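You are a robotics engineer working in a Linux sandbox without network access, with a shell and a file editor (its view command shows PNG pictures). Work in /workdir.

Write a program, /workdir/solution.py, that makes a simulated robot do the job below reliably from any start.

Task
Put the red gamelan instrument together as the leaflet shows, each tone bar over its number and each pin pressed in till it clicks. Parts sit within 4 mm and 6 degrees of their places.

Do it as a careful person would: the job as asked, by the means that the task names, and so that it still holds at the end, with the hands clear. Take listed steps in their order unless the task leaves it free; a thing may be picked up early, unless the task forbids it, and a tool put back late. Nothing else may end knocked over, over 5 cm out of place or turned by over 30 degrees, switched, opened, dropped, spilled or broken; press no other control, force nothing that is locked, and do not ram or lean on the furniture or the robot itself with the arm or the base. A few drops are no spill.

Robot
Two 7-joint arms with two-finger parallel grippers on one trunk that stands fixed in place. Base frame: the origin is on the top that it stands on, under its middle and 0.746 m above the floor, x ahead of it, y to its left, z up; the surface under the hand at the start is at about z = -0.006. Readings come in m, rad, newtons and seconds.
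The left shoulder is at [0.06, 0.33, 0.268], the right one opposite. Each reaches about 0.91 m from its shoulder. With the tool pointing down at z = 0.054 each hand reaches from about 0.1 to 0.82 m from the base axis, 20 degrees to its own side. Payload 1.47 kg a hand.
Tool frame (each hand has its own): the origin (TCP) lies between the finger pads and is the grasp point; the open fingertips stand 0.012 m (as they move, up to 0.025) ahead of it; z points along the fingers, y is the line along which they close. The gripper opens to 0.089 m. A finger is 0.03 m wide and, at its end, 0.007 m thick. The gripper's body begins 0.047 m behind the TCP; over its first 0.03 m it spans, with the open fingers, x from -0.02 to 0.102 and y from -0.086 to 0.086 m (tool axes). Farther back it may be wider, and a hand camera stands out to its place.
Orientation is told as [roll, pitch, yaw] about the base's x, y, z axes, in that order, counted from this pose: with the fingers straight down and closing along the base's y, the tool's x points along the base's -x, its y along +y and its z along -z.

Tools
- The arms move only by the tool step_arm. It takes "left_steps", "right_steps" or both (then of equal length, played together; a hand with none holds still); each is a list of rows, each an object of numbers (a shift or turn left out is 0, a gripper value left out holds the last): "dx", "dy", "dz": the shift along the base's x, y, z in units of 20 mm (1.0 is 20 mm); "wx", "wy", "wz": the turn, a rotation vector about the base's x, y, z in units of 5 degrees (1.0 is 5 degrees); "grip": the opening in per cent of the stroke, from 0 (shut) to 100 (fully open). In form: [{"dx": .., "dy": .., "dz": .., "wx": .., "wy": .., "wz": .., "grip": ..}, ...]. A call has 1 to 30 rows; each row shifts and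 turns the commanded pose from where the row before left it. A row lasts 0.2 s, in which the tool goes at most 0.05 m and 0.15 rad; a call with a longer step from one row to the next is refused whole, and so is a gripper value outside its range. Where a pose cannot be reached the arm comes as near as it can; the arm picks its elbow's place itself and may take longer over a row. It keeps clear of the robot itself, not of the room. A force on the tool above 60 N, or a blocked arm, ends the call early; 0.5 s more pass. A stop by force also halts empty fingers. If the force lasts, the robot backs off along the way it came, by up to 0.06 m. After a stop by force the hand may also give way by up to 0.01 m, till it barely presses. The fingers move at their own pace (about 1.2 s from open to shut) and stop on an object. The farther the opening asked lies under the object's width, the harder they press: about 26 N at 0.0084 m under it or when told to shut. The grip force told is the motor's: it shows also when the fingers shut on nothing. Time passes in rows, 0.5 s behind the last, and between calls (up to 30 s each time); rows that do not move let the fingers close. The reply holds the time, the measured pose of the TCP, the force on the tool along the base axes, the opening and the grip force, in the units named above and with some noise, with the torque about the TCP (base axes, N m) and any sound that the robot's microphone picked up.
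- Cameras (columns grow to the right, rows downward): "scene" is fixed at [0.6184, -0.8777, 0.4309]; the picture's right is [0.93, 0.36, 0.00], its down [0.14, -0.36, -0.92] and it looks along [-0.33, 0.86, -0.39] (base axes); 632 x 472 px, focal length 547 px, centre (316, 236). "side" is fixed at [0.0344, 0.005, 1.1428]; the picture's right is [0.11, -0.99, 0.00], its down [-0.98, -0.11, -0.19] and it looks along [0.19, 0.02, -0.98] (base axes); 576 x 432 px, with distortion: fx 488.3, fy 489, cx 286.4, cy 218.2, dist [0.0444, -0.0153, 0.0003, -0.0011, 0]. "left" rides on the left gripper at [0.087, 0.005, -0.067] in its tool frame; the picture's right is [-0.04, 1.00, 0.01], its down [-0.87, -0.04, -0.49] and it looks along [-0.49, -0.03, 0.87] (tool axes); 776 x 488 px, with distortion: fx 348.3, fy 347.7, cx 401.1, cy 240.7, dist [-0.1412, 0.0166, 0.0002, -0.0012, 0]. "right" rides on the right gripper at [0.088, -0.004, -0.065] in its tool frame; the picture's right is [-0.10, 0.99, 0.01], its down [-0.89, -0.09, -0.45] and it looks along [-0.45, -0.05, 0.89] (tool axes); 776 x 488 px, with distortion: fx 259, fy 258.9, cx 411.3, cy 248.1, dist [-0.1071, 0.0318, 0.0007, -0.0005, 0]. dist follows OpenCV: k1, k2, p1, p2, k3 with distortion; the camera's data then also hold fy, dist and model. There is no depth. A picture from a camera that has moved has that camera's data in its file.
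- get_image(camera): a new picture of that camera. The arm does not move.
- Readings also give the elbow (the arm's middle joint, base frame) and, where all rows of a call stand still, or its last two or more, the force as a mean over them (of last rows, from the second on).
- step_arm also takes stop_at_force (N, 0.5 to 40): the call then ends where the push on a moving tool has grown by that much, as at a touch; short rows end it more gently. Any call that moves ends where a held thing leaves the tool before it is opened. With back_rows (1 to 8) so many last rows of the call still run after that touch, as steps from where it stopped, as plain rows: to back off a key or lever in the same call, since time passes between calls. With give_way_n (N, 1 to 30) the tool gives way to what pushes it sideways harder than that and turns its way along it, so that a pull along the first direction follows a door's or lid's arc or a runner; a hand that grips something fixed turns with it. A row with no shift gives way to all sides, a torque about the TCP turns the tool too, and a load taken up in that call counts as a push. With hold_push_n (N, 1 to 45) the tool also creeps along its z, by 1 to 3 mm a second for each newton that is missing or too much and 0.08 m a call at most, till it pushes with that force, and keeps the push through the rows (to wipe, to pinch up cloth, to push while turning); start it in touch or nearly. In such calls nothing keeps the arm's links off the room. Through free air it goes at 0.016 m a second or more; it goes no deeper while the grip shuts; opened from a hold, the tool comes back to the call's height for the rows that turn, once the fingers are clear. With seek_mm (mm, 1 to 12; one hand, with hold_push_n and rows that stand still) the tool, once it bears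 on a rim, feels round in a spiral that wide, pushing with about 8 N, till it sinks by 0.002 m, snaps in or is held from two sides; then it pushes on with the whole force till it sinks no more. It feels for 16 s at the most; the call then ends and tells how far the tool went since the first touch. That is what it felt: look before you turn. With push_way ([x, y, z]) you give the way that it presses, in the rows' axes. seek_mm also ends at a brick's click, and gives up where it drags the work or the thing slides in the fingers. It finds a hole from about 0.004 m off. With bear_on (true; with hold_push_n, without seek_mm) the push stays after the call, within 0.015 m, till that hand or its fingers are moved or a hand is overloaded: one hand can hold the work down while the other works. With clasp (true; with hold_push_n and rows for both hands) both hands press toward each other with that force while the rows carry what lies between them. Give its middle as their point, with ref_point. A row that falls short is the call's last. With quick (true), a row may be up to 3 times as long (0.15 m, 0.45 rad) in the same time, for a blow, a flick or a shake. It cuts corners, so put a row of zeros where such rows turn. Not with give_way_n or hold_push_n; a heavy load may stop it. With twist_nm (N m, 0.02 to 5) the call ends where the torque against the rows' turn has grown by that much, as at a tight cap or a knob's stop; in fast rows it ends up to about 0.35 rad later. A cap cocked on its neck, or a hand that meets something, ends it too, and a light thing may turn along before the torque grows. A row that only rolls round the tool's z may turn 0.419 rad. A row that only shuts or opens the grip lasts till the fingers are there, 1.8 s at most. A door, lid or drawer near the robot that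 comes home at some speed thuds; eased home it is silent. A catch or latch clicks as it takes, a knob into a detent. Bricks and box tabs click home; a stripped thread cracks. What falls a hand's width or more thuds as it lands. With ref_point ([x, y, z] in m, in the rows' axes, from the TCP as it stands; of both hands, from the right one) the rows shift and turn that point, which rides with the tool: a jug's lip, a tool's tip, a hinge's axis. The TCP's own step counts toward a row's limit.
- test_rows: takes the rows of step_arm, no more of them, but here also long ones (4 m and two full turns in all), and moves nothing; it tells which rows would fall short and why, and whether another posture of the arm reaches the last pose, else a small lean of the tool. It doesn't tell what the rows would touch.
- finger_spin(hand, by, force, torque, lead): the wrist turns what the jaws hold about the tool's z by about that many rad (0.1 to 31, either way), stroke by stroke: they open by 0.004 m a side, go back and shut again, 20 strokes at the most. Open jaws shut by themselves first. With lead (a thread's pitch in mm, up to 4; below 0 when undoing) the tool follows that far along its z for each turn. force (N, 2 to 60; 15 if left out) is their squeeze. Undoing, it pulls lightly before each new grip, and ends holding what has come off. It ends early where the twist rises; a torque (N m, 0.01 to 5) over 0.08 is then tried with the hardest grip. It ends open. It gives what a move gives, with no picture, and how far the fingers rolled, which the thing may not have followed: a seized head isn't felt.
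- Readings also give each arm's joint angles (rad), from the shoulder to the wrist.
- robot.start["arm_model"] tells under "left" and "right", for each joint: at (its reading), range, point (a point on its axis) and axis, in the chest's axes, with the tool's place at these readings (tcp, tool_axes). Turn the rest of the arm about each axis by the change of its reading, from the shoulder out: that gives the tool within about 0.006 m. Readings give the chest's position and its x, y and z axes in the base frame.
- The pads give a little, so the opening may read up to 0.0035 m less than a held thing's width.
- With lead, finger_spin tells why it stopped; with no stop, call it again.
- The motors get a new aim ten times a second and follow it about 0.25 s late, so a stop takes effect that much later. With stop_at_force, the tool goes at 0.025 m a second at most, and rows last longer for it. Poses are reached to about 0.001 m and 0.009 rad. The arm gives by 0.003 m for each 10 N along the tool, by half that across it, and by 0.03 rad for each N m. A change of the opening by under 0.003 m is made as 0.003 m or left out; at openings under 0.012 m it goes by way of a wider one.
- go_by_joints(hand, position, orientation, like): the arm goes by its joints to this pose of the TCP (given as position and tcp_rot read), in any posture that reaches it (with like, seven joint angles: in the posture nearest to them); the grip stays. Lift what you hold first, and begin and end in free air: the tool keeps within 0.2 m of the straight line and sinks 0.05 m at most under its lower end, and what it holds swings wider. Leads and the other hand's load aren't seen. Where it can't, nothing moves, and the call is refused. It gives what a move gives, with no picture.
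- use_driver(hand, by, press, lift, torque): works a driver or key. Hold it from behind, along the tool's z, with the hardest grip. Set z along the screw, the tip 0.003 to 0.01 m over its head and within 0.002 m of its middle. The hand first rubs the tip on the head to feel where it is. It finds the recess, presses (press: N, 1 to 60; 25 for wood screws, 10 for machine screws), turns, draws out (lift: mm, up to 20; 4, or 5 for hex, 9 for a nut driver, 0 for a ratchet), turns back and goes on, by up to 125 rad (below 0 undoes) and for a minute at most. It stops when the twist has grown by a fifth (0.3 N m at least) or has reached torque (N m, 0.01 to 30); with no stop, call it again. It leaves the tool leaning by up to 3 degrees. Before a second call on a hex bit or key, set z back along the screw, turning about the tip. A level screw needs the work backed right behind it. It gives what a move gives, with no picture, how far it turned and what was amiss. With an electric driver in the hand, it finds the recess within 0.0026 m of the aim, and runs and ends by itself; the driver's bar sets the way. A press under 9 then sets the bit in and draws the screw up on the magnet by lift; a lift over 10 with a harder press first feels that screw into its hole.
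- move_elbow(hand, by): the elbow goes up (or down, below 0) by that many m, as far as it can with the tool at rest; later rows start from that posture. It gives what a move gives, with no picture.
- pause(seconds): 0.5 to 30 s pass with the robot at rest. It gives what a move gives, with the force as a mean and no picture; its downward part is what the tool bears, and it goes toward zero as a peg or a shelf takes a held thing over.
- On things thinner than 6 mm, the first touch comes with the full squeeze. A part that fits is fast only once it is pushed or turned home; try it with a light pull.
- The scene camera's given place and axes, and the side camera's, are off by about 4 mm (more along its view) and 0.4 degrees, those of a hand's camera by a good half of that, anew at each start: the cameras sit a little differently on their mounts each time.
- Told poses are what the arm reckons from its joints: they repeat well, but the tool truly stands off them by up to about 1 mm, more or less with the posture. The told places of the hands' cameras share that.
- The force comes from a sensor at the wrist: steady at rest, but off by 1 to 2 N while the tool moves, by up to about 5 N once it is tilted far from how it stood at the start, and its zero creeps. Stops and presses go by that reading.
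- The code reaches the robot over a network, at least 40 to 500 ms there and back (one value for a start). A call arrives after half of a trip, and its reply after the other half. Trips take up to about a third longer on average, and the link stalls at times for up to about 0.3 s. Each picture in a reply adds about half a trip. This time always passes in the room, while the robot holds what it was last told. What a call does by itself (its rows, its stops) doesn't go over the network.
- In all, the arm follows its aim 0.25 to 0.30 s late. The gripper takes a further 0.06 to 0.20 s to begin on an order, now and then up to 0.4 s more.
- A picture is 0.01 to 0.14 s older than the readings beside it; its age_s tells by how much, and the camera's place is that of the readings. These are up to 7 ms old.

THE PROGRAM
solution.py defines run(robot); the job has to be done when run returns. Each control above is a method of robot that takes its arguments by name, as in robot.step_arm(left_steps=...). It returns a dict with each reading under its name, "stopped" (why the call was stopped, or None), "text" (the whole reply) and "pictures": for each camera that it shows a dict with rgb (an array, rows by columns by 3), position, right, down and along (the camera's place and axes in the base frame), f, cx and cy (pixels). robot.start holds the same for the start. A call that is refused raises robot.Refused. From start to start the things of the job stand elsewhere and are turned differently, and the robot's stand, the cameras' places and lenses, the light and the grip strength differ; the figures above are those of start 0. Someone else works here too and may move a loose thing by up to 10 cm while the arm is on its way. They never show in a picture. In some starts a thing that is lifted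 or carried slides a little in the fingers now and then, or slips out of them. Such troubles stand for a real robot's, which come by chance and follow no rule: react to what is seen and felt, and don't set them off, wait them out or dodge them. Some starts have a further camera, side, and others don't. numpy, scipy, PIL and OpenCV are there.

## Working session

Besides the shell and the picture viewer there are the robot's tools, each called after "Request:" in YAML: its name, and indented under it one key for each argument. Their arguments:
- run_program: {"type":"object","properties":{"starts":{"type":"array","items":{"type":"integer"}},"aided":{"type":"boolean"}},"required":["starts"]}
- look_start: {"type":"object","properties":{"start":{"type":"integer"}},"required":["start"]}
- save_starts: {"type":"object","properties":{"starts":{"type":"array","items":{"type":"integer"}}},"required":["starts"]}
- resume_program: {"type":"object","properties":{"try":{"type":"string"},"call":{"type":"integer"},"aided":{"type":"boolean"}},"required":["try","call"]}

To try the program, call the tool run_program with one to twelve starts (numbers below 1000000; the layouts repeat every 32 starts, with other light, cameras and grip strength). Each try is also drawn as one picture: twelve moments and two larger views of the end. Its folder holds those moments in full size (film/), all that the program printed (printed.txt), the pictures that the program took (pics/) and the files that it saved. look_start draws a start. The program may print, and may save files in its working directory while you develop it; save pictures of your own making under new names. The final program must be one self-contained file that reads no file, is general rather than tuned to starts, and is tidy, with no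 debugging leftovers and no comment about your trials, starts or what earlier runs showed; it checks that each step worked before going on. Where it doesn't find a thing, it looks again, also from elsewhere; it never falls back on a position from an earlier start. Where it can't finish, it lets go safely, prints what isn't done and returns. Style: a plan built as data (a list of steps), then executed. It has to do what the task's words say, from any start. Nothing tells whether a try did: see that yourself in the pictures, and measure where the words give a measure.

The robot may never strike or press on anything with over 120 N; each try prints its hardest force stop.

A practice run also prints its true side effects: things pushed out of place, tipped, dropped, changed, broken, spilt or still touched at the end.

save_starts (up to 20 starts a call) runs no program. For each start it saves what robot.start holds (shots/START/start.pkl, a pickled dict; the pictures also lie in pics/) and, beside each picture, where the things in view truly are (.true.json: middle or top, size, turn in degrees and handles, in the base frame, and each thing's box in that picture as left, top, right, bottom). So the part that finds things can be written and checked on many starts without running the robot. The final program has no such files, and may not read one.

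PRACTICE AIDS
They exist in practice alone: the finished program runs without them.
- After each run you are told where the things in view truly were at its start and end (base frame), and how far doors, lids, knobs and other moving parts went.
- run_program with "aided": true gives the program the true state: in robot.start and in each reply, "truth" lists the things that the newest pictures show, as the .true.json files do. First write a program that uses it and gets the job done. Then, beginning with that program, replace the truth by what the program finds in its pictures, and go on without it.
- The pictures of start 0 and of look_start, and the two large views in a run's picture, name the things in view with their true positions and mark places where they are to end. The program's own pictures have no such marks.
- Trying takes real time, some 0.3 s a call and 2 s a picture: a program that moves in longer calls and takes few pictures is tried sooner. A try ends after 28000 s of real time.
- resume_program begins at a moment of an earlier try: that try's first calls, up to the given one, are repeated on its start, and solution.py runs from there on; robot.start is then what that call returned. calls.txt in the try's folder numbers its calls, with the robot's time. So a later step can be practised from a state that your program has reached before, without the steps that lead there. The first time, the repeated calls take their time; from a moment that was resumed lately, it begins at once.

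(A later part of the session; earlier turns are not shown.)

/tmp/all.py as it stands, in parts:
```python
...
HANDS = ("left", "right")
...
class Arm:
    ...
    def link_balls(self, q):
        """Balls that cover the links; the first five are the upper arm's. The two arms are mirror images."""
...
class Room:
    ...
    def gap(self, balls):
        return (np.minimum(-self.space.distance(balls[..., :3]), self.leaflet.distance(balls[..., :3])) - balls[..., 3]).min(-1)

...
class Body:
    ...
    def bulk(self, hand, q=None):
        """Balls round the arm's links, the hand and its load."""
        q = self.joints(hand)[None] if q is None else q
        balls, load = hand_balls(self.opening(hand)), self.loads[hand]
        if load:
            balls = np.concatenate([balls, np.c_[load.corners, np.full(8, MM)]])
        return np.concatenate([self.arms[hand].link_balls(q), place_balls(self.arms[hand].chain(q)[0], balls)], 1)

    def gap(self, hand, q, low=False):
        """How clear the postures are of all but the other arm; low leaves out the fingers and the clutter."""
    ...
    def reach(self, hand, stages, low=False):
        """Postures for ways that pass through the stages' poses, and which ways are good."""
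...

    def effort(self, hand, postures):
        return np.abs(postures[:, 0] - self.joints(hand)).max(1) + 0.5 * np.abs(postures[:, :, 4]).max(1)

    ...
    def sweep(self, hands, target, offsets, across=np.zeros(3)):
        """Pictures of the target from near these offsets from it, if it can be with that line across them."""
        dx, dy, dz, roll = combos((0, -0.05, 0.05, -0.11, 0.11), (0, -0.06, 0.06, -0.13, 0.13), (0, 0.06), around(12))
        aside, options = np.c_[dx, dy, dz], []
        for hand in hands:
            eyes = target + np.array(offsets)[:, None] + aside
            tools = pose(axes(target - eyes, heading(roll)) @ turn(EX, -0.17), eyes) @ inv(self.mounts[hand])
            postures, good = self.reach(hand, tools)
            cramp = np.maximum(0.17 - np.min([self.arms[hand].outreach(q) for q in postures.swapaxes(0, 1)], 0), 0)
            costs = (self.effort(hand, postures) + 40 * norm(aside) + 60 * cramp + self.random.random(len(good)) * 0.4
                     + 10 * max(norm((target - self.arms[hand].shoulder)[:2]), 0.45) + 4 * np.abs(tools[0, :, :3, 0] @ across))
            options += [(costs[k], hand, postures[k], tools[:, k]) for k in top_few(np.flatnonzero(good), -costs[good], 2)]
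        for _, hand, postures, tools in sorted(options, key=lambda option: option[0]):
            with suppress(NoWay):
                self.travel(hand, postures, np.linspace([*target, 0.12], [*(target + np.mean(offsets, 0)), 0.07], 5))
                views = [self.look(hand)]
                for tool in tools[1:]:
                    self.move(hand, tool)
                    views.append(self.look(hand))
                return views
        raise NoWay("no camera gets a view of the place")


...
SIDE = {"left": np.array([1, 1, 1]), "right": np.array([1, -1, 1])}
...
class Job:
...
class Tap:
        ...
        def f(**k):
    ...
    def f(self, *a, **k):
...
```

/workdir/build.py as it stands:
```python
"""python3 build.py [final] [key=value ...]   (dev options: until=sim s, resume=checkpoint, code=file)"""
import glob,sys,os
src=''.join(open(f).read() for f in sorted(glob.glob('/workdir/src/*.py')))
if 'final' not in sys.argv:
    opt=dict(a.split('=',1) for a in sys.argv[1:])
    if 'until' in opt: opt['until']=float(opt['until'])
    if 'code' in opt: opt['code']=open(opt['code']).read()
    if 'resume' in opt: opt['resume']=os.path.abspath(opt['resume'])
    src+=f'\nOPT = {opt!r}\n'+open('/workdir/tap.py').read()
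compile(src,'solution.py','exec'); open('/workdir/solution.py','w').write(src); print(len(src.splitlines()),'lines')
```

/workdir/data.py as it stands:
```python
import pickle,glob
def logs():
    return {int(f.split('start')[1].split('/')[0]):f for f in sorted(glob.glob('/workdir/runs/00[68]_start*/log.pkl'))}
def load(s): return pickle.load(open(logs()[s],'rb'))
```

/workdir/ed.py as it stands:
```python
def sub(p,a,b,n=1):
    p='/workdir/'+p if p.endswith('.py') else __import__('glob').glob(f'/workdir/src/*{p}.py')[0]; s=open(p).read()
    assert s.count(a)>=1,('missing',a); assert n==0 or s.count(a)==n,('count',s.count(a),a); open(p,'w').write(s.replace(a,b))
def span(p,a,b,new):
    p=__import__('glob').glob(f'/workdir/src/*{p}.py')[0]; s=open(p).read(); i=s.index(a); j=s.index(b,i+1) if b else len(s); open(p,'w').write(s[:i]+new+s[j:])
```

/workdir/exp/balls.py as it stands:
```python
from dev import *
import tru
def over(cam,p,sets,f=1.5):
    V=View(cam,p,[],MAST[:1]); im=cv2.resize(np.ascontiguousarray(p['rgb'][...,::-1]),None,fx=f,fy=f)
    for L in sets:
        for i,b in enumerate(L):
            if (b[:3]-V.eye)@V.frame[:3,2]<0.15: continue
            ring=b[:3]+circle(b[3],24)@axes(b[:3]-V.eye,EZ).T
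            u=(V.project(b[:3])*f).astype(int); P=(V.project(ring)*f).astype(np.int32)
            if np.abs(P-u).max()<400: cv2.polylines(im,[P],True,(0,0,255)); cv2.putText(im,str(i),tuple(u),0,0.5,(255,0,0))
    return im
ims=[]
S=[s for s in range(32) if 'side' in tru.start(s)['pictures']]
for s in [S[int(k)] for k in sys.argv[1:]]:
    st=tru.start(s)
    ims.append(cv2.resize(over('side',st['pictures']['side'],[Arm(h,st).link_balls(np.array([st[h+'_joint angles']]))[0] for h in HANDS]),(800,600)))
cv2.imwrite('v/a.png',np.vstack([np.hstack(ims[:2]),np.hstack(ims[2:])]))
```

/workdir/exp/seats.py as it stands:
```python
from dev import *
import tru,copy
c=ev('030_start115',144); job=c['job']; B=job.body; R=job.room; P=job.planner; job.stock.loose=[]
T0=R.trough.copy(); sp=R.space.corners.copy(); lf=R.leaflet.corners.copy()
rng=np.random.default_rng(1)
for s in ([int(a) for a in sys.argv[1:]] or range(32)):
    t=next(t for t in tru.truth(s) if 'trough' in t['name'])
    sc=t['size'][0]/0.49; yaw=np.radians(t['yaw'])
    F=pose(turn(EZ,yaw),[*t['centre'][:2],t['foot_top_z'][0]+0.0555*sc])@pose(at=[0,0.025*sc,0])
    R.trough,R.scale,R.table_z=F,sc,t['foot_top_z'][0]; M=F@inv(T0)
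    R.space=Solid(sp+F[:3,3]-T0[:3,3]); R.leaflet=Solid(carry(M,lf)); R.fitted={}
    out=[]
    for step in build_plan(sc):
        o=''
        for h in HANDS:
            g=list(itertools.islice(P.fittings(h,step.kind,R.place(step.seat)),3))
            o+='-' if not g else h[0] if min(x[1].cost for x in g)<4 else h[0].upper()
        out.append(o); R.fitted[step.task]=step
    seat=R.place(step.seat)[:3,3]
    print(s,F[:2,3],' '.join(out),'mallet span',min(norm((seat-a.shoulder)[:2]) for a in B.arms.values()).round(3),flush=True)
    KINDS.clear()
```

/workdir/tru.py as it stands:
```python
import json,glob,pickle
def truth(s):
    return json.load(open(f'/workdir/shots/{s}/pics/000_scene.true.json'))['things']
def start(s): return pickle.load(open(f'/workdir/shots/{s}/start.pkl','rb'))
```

View /workdir/v/a.png

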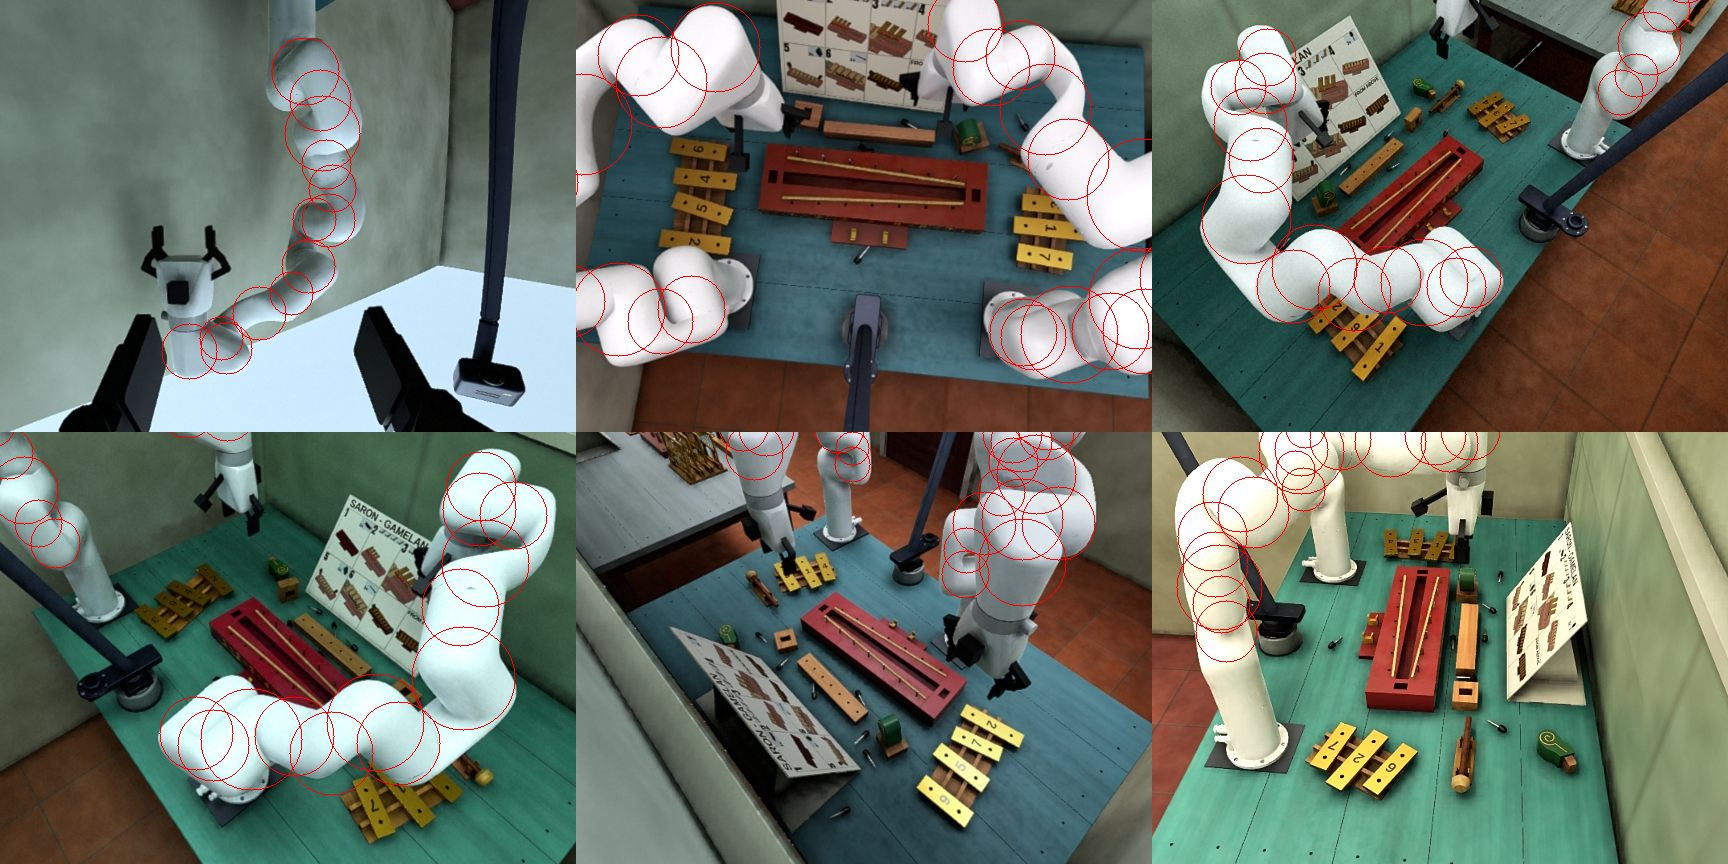

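```bash
cd /workdir && sed -i 's/circle(b\[3\],24)@/(b[3]*heading(around(24)))@/; s/P=(V.project(ring)\*f).astype(np.int32)/P=np.ascontiguousarray(V.project(ring)*f,np.int32)/' exp/balls.py && ./py exp/balls.py 0 1 2 5
```

```text
(no output)
```

View /workdir/v/a.png

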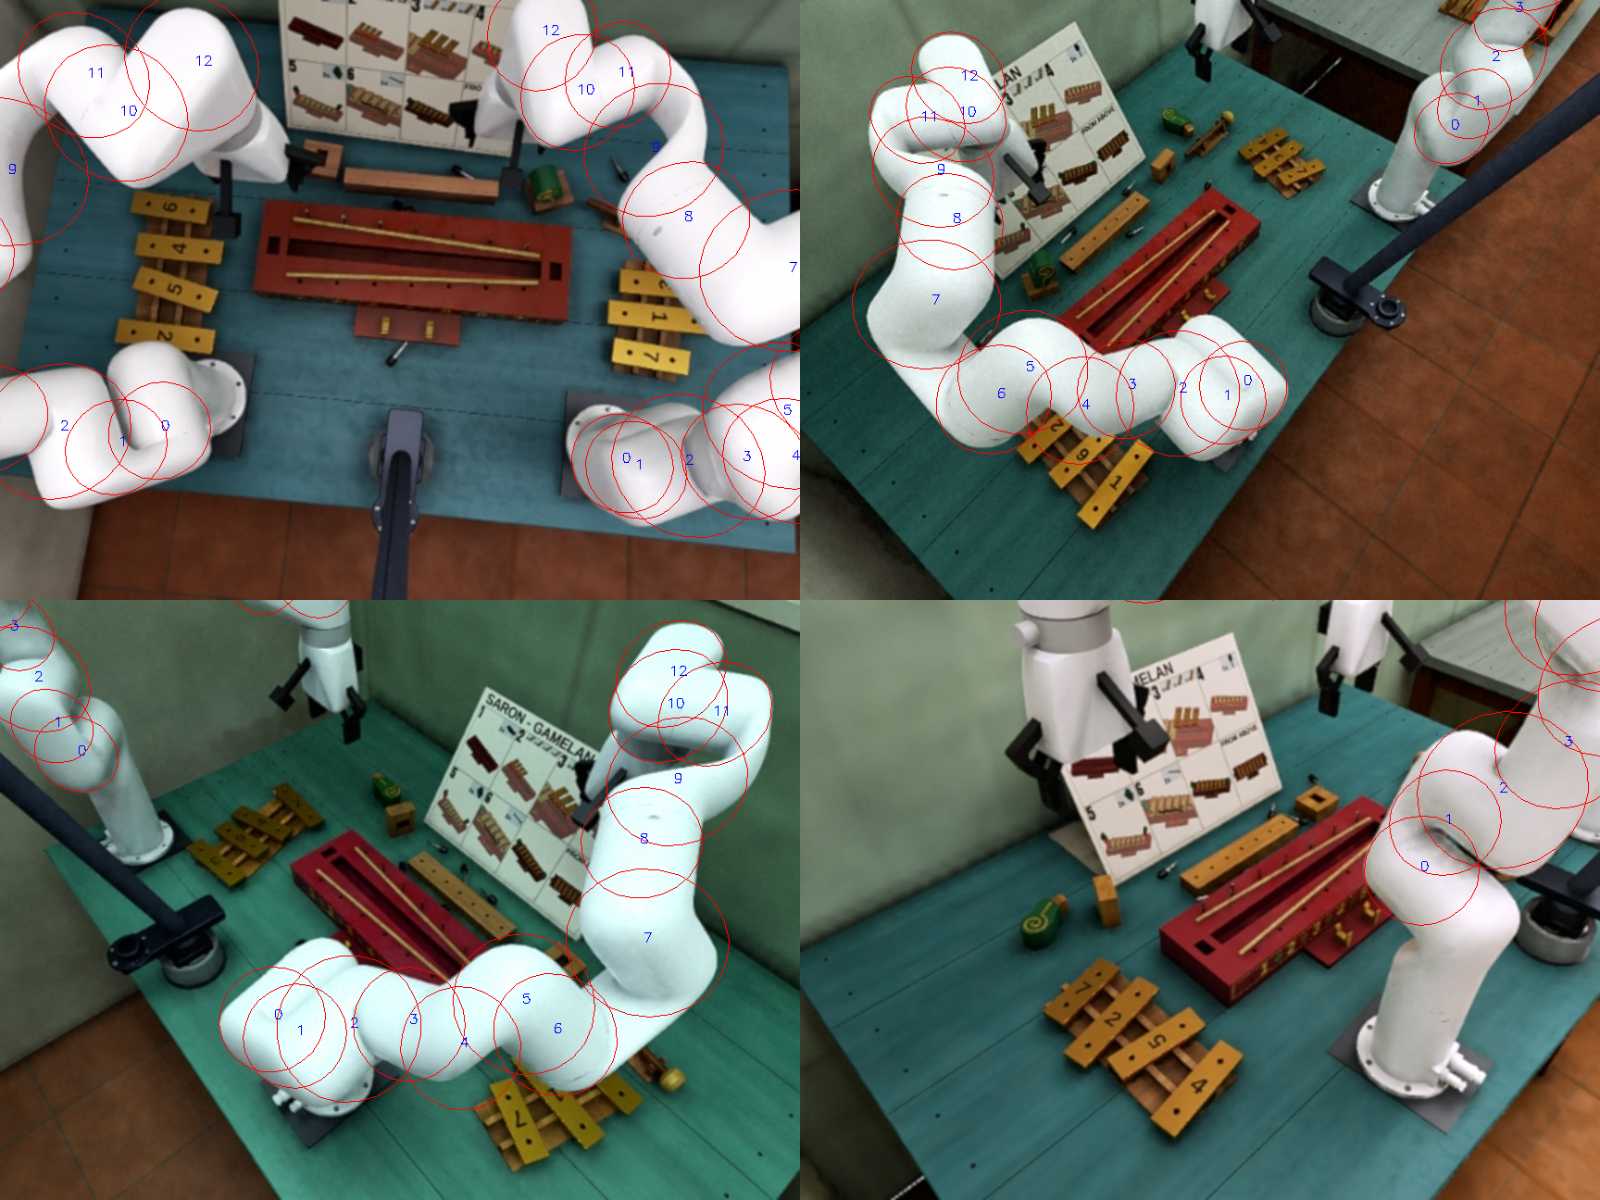

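```bash
cd /workdir && cat > /tmp/e.py <<'EOF'
from ed import *
sub('body','''            postures, good = self.reach(hand, tools)
            cramp''','''            postures, good = self.reach(hand, tools)
            good &= self.elbow_may_lag(hand, postures)
            cramp''')
sub('body','''    def effort(self, hand, postures):''','''    def elbow_may_lag(self, hand, postures):
        """Whether the elbow keeps clear of the walls even if, as the tool glides, the first joint stays behind."""
        lagging = np.c_[postures[:, 0, 0], postures[:, -1, 1:]]
        return self.room.gap(self.arms[hand].link_balls(lagging)[:, :7]) > 0

    def effort(self, hand, postures):''')
EOF
PYTHONPATH=. python3 /tmp/e.py; cat > exp/first.py <<'EOF'
from dev import *
import tru
class Fake:
    class Refused(Exception): pass
    def __init__(s,st): s.start=st; s.now=dict(st); s.log=[]
    def get_image(s,camera): return s.start
    def go_by_joints(s,hand,position,like,orientation):
        s.log.append((hand,np.array(s.now[hand+'_joint angles']),np.array(like)))
        s.now=dict(s.now,stopped=None,**{hand+'_position':position,hand+'_tcp_rot':orientation,hand+'_joint angles':like}); return s.now
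for s in range(32):
    st=tru.start(s); r=Fake(st); job=Job(r); B=job.body; B.look=lambda c:None; B.rise=lambda h:None
    t=next(t for t in tru.truth(s) if 'trough' in t['name']); out=[]
    for hand in HANDS:
        try: B.sweep([hand], (0.31, 0.08, 0) * SIDE[hand], [(0, 0.04, 0.5) * SIDE[hand]])
        except Setback as e: out.append(str(e))
    ys=[(lambda L:(L[...,1]+L[...,3]).max(1))(B.bulk(h,np.linspace(a,b,15))) for h,a,b in r.log if h=='left']
    print(s,[h[0] for h,_,_ in r.log],out,f'wall~{t["centre"][1]+0.77:.2f} start {ys[0][0]:.3f} max {np.max(ys):.3f}')
EOF
./py exp/first.py & (sed -i 's/job.stock.loose=\[\]/job.stock.loose=[]; B.berth=WIDE_BERTH/' exp/seats.py; ./py exp/seats.py > /tmp/seats.txt); wait; grep -v '\( lr\)\{17\}' /tmp/seats.txt
```

```text
0 ['l', 'r'] [] wall~0.79 start 0.577 max 0.577
1 ['r', 'l', 'r'] [] wall~0.95 start 0.622 max 0.622
2 ['l', 'l', 'r'] [] wall~0.57 start 0.435 max 0.461
3 ['r', 'l', 'r'] [] wall~0.98 start 0.622 max 0.622
4 ['r', 'l', 'r'] [] wall~0.82 start 0.635 max 0.635
5 ['r', 'r', 'l', 'r'] [] wall~0.95 start 0.598 max 0.598
6 ['r', 'l', 'r'] [] wall~0.94 start 0.481 max 0.481
7 ['l', 'l', 'r'] [] wall~0.76 start 0.517 max 0.517
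8 ['r', 'l', 'r'] [] wall~0.85 start 0.559 max 0.559
9 ['l', 'l', 'r'] [] wall~0.71 start 0.522 max 0.522
10 ['l', 'l', 'r'] [] wall~0.78 start 0.465 max 0.465
11 ['r', 'l', 'l', 'r'] [] wall~0.94 start 0.563 max 0.563
12 ['r', 'r', 'l', 'r'] [] wall~0.95 start 0.492 max 0.492
13 ['l', 'l', 'r'] [] wall~0.57 start 0.508 max 0.508
14 ['l', 'l', 'r'] [] wall~0.60 start 0.457 max 0.461
15 ['r', 'l', 'r'] [] wall~0.89 start 0.775 max 0.775
16 ['l', 'l', 'r'] [] wall~0.61 start 0.477 max 0.477
17 ['l', 'l', 'r'] [] wall~0.59 start 0.444 max 0.461
18 ['r', 'r', 'l', 'l', 'r'] [] wall~0.89 start 0.801 max 0.801
19 ['l', 'l', 'r', 'r'] [] wall~0.54 start 0.473 max 0.473
20 ['l', 'l', 'r'] [] wall~0.77 start 0.613 max 0.613
21 ['l', 'r'] [] wall~0.82 start 0.526 max 0.526
22 ['r', 'l', 'r'] [] wall~0.88 start 0.578 max 0.578
23 ['r', 'l', 'r'] [] wall~0.91 start 0.540 max 0.540
24 ['r', 'l', 'r'] [] wall~0.96 start 0.615 max 0.615
25 ['l', 'l', 'r'] [] wall~0.66 start 0.379 max 0.461
26 ['r', 'r', 'l', 'r'] [] wall~0.95 start 0.561 max 0.561
27 ['l', 'l', 'r'] [] wall~0.58 start 0.419 max 0.461
28 ['r', 'r', 'l', 'r'] [] wall~0.96 start 0.517 max 0.517
29 ['r', 'l', 'r'] [] wall~0.79 start 0.520 max 0.520
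30 ['l', 'l', 'r'] [] wall~0.66 start 0.464 max 0.464
31 ['l', 'l', 'r'] [] wall~0.97 start 0.557 max 0.557
1 [0.316 0.18 ] lr lr lr lr lr lr lr lr lr lr lr lr lr lr lr lr -r mallet span 0.206
2 [ 0.313 -0.2  ] lr lr lr lr lr lr -r lr lr lr lr lr lr lr lr lr l- mallet span 0.2
3 [0.305 0.215] l- lr lr lr lr lr lr l- lr lr lr lr lr lr lr lr -r mallet span 0.187
5 [0.33 0.18] l- lr lr lr lr lr lr lr lr lr lr lr lr lr lr lr lr mallet span 0.211
6 [0.284 0.17 ] lr lr lr lr lr lr lr lr lr lr lr lr lr lr lr lr -r mallet span 0.204
12 [0.292 0.182] lr lr lr lr lr lr lr lr lr lr lr lr lr lr lr lr -r mallet span 0.196
13 [ 0.312 -0.203] lr lr lr lr lr lr -r lr lr lr lr lr lr lr lr lr l- mallet span 0.205
17 [ 0.341 -0.174] lr lr lr lr lr lr -r lr lr lr lr lr lr lr lr lr lr mallet span 0.231
18 [0.277 0.124] lr lr lr lr lr lr lr lr lr lr lr lr lr lr l- lr lr mallet span 0.232
19 [ 0.264 -0.235] lr lr lr lr lr lr -r lr lr lr lr lr lr lr lr -r -- mallet span 0.148
22 [0.276 0.11 ] lr lr lr lr lr lr lr lr lr lr lr lr lr lr l- lr lr mallet span 0.248
24 [0.33  0.196] l- lr lr lr lr lr lr lr lr lr lr lr lr lr lr lr lr mallet span 0.215
27 [ 0.295 -0.195] lr lr lr lr lr lr -r lr lr lr lr lr lr lr lr lr l- mallet span 0.204
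28 [0.34  0.196] l- lr lr lr lr lr lr lr lr lr lr lr lr lr lr lr lr mallet span 0.218
31 [0.335 0.203] l- lr lr lr lr lr lr lr lr lr lr lr lr lr lr lr -r mallet span 0.205
```

```bash
cd /workdir && python3 build.py until=2400 resume=runs/030_start115/d/e142_carry_out.gz
```

```text
2221 lines
```

Request:
resume_program:
  try: "030_start115"
  call: 846

```text
start 115: the program ran to its end; ended at 2161 s after 222 calls; force stops 0; side effects: none; picture: runs/033_start115/film.png
truly, at the start (base frame, m): saron trough middle [0.241, -0.234, 0.027], turned -92.0 degrees; tone bar middle [0.057, -0.588, 0.014], turned -36.0 degrees; tone bar middle [0.155, 0.213, 0.015], turned 171.0 degrees; tone bar middle [0.204, -0.628, 0.014], turned 172.0 degrees; tone bar middle [0.219, 0.179, 0.015], turned -16.0 degrees; tone bar middle [0.129, -0.621, 0.014], turned -16.0 degrees; tone bar middle [0.308, 0.155, 0.015], turned 172.0 degrees; tone bar middle [-0.017, -0.58, 0.014], turned 141.0 degrees; end scroll middle [0.533, 0.05, 0.009], turned -24.0 degrees; end scroll middle [0.396, -0.436, 0.041], turned 110.0 degrees; wooden mallet middle [0.465, -0.63, 0.003], turned -85.0 degrees; bar pin middle [0.371, -0.125, -0.002], turned -3.0 degrees; bar pin middle [0.444, 0.193, -0.002], turned 39.0 degrees; bar pin middle [0.448, -0.185, -0.002], turned 87.0 degrees; bar pin middle [0.077, -0.184, -0.002], turned -158.0 degrees; bar pin middle [0.316, -0.509, -0.002], turned -33.0 degrees
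truly, at the end (base frame, m): saron trough middle [0.241, -0.234, 0.027], turned -92.0 degrees; tone bar middle [0.27, -0.072, 0.05], turned -92.0 degrees; tone bar middle [0.269, -0.128, 0.05], turned -92.0 degrees; tone bar middle [0.267, -0.181, 0.05], turned -92.0 degrees; tone bar middle [0.266, -0.235, 0.05], turned -92.0 degrees; tone bar middle [0.263, -0.29, 0.05], turned -92.0 degrees; tone bar middle [0.262, -0.343, 0.05], turned -92.0 degrees; tone bar middle [0.259, -0.397, 0.05], turned -92.0 degrees; end scroll middle [0.258, -0.454, 0.066], turned -92.0 degrees; end scroll middle [0.272, -0.015, 0.066], turned 88.0 degrees; wooden mallet middle [0.164, -0.225, 0.023], turned -92.0 degrees; bar pin middle [0.227, -0.342, 0.047], turned -91.0 degrees; bar pin middle [0.221, -0.125, 0.047], turned 82.0 degrees; bar pin middle [0.225, -0.287, 0.047], turned -77.0 degrees; bar pin middle [0.223, -0.179, 0.047], turned 101.0 degrees; bar pin middle [0.224, -0.233, 0.047], turned -98.0 degrees
Trying to lay the mallet in its cradles: the mallet slipped
Trying to check the finished instrument: the scroll has left its place
The instrument is complete.
real 2508 cpu 62 sim 2161 calls 1069 MB 364
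```

```bash
cd /workdir && grep -v '\]    \. \|trough_drift  0\|follow_trough' runs/033_start115/log.txt | cut -c1-190 | head -90; grep 'thud\|stopped' runs/033_start115/log.txt | cut -c1-220
```

```text
[0 0s] /workdir/runs/033_start115
[848 1702s] >> carry_out e1 lay the mallet in its cradles
[854 1714s] take_stock e2 mallet 0.07 -> <mallet [ 464.4 -630.6    4.4] 0.89> (0.3s)
[854 1714s] choose e3 <mallet [ 464.4 -630.6    4.4] 0.89> -> Way(8.2 right use 2 c 0.0 w 12 o 24) (5.6s)
[854 1714s] >> pick_up e4 <mallet [ 464.4 -630.6    4.4] 0.89> Way(8.2 right use 2 c 0.0 w 12 o 24)
[863 1739s] >> set_down e5 right
[878 1775s] take_stock e6 mallet 0.07 -> <mallet [501.2 168.7   3.9] 0.89> (0.4s)
[878 1775s] choose e7 <mallet [501.2 168.7   3.9] 0.89> -> Way(0.7 left use 0 c 0.0 w 12 o 24) (1.1s)
[878 1775s] >> pick_up e8 <mallet [501.2 168.7   3.9] 0.89> Way(0.7 left use 0 c 0.0 w 12 o 24)
[887 1798s] >> insert e9 left lay the mallet in its cradles
[889 1804s] !! insert e9 the mallet slipped
[889 1804s] !! carry_out e1 the mallet slipped
[889 1804s] >> carry_out e10 lay the mallet in its cradles
[896 1816s] take_stock e11 mallet 0.07 -> <mallet [ 437.6 -119.2    4.6] 0.86> (0.6s)
[896 1816s] choose e12 <mallet [ 437.6 -119.2    4.6] 0.86> -> Way(8.3 right use 2 c 0.0 w 12 o 24) (0.5s)
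[896 1816s] >> pick_up e13 <mallet [ 437.6 -119.2    4.6] 0.86> Way(8.3 right use 2 c 0.0 w 12 o 24)
[905 1837s] >> set_down e14 right
[919 1867s] take_stock e15 mallet 0.07 -> <mallet [427.6 198.    3.9] 0.87> (0.3s)
[919 1867s] choose e16 <mallet [427.6 198.    3.9] 0.87> -> Way(0.5 left use 0 c 0.0 w 12 o 24) (0.4s)
[919 1867s] >> pick_up e17 <mallet [427.6 198.    3.9] 0.87> Way(0.5 left use 0 c 0.0 w 12 o 24)
[927 1886s] >> insert e18 left lay the mallet in its cradles
[931 1898s] trough_drift   -> [-0.1  0.1 -0.   0.   0.   0. ] (0.0s)
[944 1921s] trough_drift   -> [-0.   0.4  0.   0.   0.  -0.1] (0.0s)
[944 1921s] sits e19 lay the mallet in its cradles -> True (0.1s)
[950 1932s] trough_drift   -> [0.1 0.  0.  0.  0.  0. ] (0.0s)
[950 1932s] seen_near   -> [-0.9  0.  -0.4 -0.   0.1  0. ] (0.2s)
[950 1932s] sits e20 fit the left scroll -> True (0.3s)
[956 1942s] trough_drift   -> [-0.1 -0.  -0.   0.   0.   0. ] (0.0s)
[956 1942s] seen_near   -> None (0.3s)
[956 1942s] sits e21 fit the right scroll -> False (0.3s)
[956 1942s] >> carry_out e22 fit the right scroll
[962 1952s] trough_drift   -> [-0.2  0.1 -0.   0.   0.  -0. ] (0.0s)
[962 1952s] seen_near   -> None (0.3s)
[962 1952s] sits e23 fit the right scroll -> False (0.3s)
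[968 1962s] take_stock e24 scroll 0.07 ->  (0.3s)
[968 1962s] take_stock e25 scroll 0.2 -> <scroll [ 304.8 -523.9    9.5] 0.82> (3.9s)
[974 1975s] take_stock e26 scroll 0.07 -> <scroll [ 304.5 -523.6    9.5] 0.81> (0.5s)
[974 1975s] choose e27 <scroll [ 304.5 -523.6    9.5] 0.81> -> Way(8.1 right use 2 c 0.0 w 44 o 56) (3.6s)
[974 1975s] >> pick_up e28 <scroll [ 304.5 -523.6    9.5] 0.81> Way(8.1 right use 2 c 0.0 w 44 o 56)
[982 1998s] >> set_down e29 right
[996 2028s] take_stock e30 scroll 0.07 -> <scroll [508.  197.4   9.5] 0.75> (0.5s)
[996 2028s] choose e31 <scroll [508.  197.4   9.5] 0.75> -> Way(0.9 left use 1 c 0.0 w 16 o 28) (0.6s)
[996 2028s] >> pick_up e32 <scroll [508.  197.4   9.5] 0.75> Way(0.9 left use 1 c 0.0 w 16 o 28)
[1006 2053s] >> hand_over e33 left
[1014 2069s] >> insert e34 right fit the right scroll
[1046 2119s] trough_drift   -> [ 0.1 -0.3 -0.   0.   0.   0.1] (0.0s)
[1046 2119s] seen_near   -> [-0.3 -0.1  0.9 -0.  -0.   0. ] (0.3s)
[1046 2119s] sits e35 fit the right scroll -> True (0.3s)
[1052 2128s] trough_drift   -> [ 0.   0.1 -0.   0.   0.   0. ] (0.0s)
[1052 2128s] seen_near   -> [-0.8  0.1 -0.2 -0.  -0.5  0. ] (0.2s)
[1052 2128s] sits e36 fit the left scroll -> True (0.3s)
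[1058 2139s] trough_drift   -> [-0.2 -0.3 -0.   0.   0.   0.1] (0.0s)
[1058 2139s] seen_near   -> [-0.6  0.   0.5  0.   0.3  0. ] (0.3s)
[1058 2139s] sits e37 fit the right scroll -> True (0.3s)
[1065 2151s] trough_drift   -> [-0.4  0.2  0.   0.   0.   0.1] (0.0s)
[1065 2151s] sits e38 lay the mallet in its cradles -> True (0.1s)
[889 1804s]    . l go  p [423.  -51.  174.2] F [ 0.2 -0.5 -0.9] w 0.0 stopped: stopped (left hand): the held thing left the tool; the commanded pose is now the measured one heard: thud
```

View /workdir/runs/033_start115/film.png

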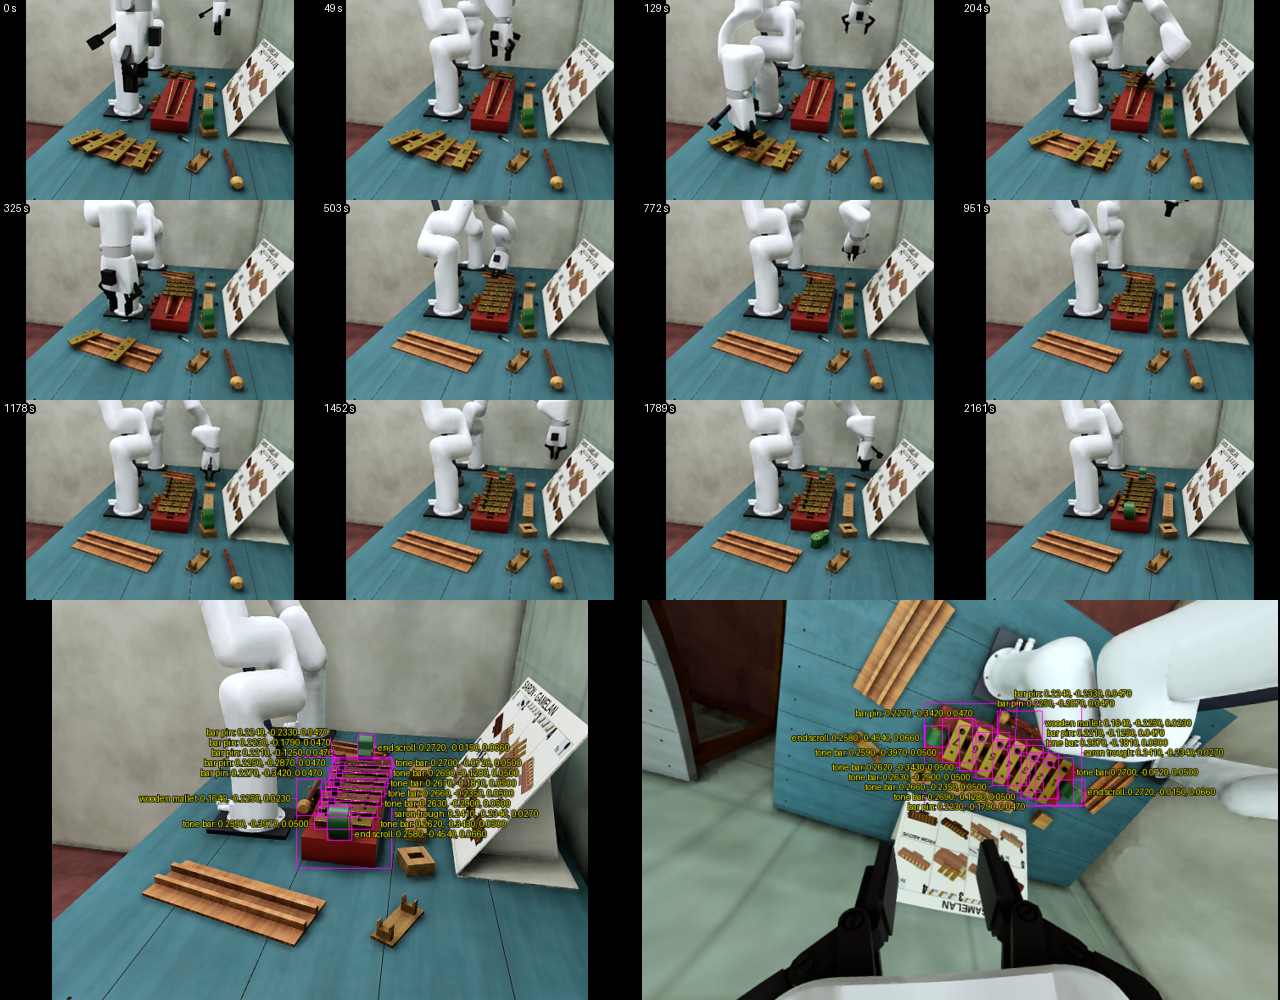

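```bash
cd /workdir && ls runs/033_start115/d | grep '^v' | sort -V | head -8 | tr '\n' ' '; python3 -c "
import cv2,numpy as np,pickle,glob
fs=sorted(glob.glob('runs/033_start115/d/v*.pkl'),key=lambda f:int(f.split('/v')[-1][:-4]))[:3]
ims=[cv2.imdecode(pickle.load(open(f,'rb'))[1]['rgb'],1)[...,::-1] for f in fs]
cv2.imwrite('v/a.png',cv2.resize(np.hstack(ims),None,fx=0.66,fy=0.66))"; grep -n 'REFUSED' runs/030_start115/log.txt | cut -c1-200
```

```text
v850.pkl v852.pkl v854.pkl v859.pkl v874.pkl v876.pkl v878.pkl v883.pkl 503:[469 953s] REFUSED go_by_joints right [-0.02, -0.5, 0.01, 1.48, 0.01, 2.17, 0.98] [0.89, 0.0, 0.0, 2.31, -0.65, 1.09, 1.76] it found no way there; nothing moved
```

View /workdir/v/a.png

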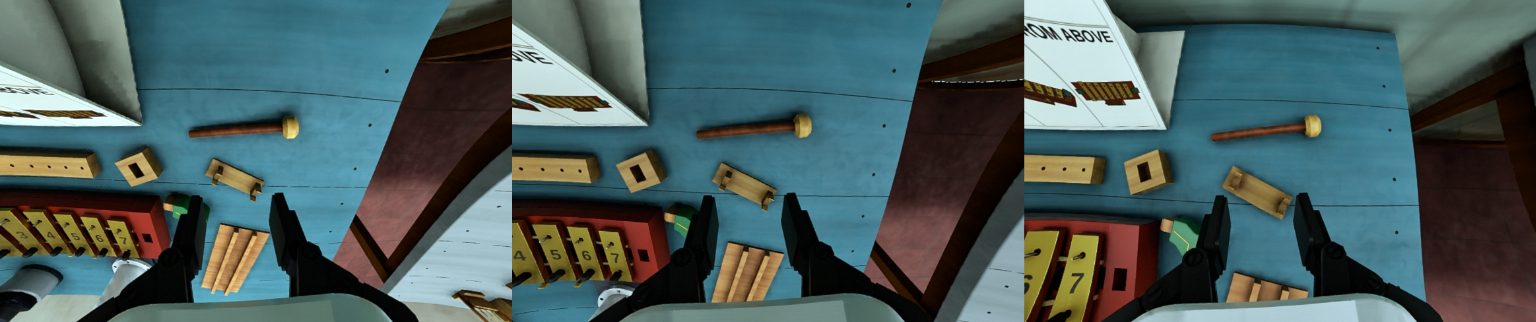

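```bash
cd /workdir && for d in runs/0[123]*_start*; do [ -f $d/log.txt ] || continue; s=$(grep '!! carry_out' $d/log.txt | grep -o 'the [a-z 0-9]* slipped\|held thing left\|turned in the' | sed 's/the //; s/ slipped//; s/tone //' | tr '\n' ','); m=$(grep -c '>> pick_up.*mallet' $d/log.txt); a=$(grep -c '>> pick_up' $d/log.txt); [ -n "$s" ] && echo "$d picks $a mallet $m: $s"; done; echo; cat runs/0[123]*_start*/log.txt | grep -c '>> pick_up.*mallet'; awk -F'[][ ]' '$2>=883 && $2<=889' runs/033_start115/log.txt | cut -c1-200;  awk -F'[][ ]' '($2>=906 && $2<=910) || ($2>=1044 && $2<=1049)' runs/030_start115/log.txt | cut -c1-200
```

```text
runs/015_start0 picks 22 mallet 0: turned in the,
runs/015_start15 picks 21 mallet 0: turned in the,
runs/018_start0 picks 27 mallet 0: turned in the,bar 2,pin,pin,
runs/018_start12 picks 28 mallet 0: pin,bar 6,
runs/020_start4 picks 25 mallet 2: pin,
runs/022_start17 picks 24 mallet 0: bar 5,bar 6,pin,
runs/022_start24 picks 16 mallet 0: pin,
runs/023_start32 picks 24 mallet 1: turned in the,bar 2,bar 5,
runs/023_start49 picks 20 mallet 1: scroll,
runs/024_start43 picks 24 mallet 1: bar 3,pin,scroll,
runs/026_start64 picks 19 mallet 0: bar 2,turned in the,
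runs/026_start65 picks 19 mallet 1: pin,
runs/026_start67 picks 12 mallet 0: pin,
runs/026_start69 picks 21 mallet 1: bar 4,
runs/026_start71 picks 22 mallet 1: pin,pin,
runs/026_start73 picks 25 mallet 2: pin,pin,
runs/026_start74 picks 20 mallet 0: pin,pin,
runs/026_start77 picks 24 mallet 2: bar 7,
runs/027_start83 picks 23 mallet 0: pin,pin,
runs/027_start96 picks 26 mallet 1: turned in the,pin,pin,pin,
runs/027_start99 picks 23 mallet 1: bar 5,
runs/030_start101 picks 20 mallet 1: bar 5,pin,held thing left,
runs/030_start115 picks 45 mallet 22: mallet,mallet,
runs/030_start95 picks 19 mallet 1: turned in the,
runs/033_start115 picks 6 mallet 4: mallet,

87
[884 1792s]    . l st [  2.3  -1.9 -50.6] stop_at_f=4.0 p [509.3 160.7  23.6] F [-0.1 -0.3  0.2] w 24.4
[885 1794s]    . l st [0 0 0] p [509.4 160.7  23.7] F [-0.2 -0.4  0.2] w 12.8
[886 1796s]    . l st [ 0.  0. 30.] stop_at_f=40 p [508.9 159.9  53.6] F [ 0.1 -0.2 -0.3] w 12.8
[887 1798s]    . l st [  0.   0. 120.] p [509.1 160.9 173.8] F [ 0.  -0.2 -0.4] w 12.8
[887 1798s] >> insert e9 left lay the mallet in its cradles
[888 1802s]    . r go  p [ 215.2 -174.5  559.9] F [-0.6  1.1 -1.1] w 22.8
[889 1804s]    . l go  p [423.  -51.  174.2] F [ 0.2 -0.5 -0.9] w 0.0 stopped: stopped (left hand): the held thing left the tool; the commanded pose is now the measured one heard: thud
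[889 1804s] !! insert e9 the mallet slipped
[889 1804s] !! carry_out e1 the mallet slipped
[889 1804s] >> carry_out e10 lay the mallet in its cradles
[906 1849s]    . l st [  2.   -2.1 -49. ] stop_at_f=4.0 p [421.4 224.4  25.5] F [ 0.  -0.3  0.1] w 24.4
[907 1851s]    . l st [0 0 0] p [421.2 224.5  25.4] F [ 0.  -0.2  0. ] w 12.8
[908 1853s]    . l st [ 0.  0. 30.] stop_at_f=40 p [420.6 224.7  55.8] F [ 0.  -0.1 -0.3] w 12.8
[909 1855s]    . l st [  0.    0.  119.9] p [420.3 224.3 175.6] F [ 0.  -0.5 -0.4] w 12.8
[909 1855s] >> set_down e155 left
[910 1857s]    . l go  p [349.2 133.  177.5] F [-0.3 -1.8  0.9] w 0.0 stopped: stopped (left hand): the held thing left the tool; the commanded pose is now the measured one heard: thud
[910 1857s] !! set_down e155 the mallet slipped
[910 1857s] !! carry_out e142 the mallet slipped
[910 1857s] >> carry_out e156 lay the mallet in its cradles
[1044 2179s]    . r st [  2.2  -2.2 -48.7] stop_at_f=4.0 p [460.3 199.4  25.4] F [-0.3  0.6 -1.3] w 22.8 hardest press of base, trunk or arm so far: 66 N
[1045 2181s]    . r st [0 0 0] p [460.3 199.5  25.6] F [-0.2  0.7 -1.6] w 12.8 hardest press of base, trunk or arm so far: 66 N
[1046 2183s]    . r st [ 0.  0. 30.] stop_at_f=40 p [460.2 199.6  56. ] F [ 0.1  0.7 -1.8] w 12.8 hardest press of base, trunk or arm so far: 66 N
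[1047 2184s]    . r st [  0.    0.  120.4] p [459.9 199.4 175.3] F [-0.1  0.4 -2. ] w 12.8 hardest press of base, trunk or arm so far: 66 N
[1047 2184s] >> set_down e188 right
[1048 2188s]    . r go  p [300.   50.  176.4] F [-0.1  1.1 -1.8] w 12.8 hardest press of base, trunk or arm so far: 66 N
[1049 2194s]    . r st [   0.    0. -142.] stop_at_f=6.0 p [300.   49.8  57.8] F [-0.3  0.1 -1.6] w 0.0 stopped: stopped in row 25 (right hand): the held thing left the tool; the commanded pose is now
[1049 2194s] !! set_down e188 the mallet slipped
[1049 2194s] !! carry_out e168 the mallet slipped
```

```bash
cd /workdir && python3 build.py until=2800 && rm -rf runs/01[0-9]_start*/pics runs/02[0-4]_start*/pics; df -h /workdir | tail -1
```

```text
2221 lines
/dev/vda        252G   21G   62G  25% /
```

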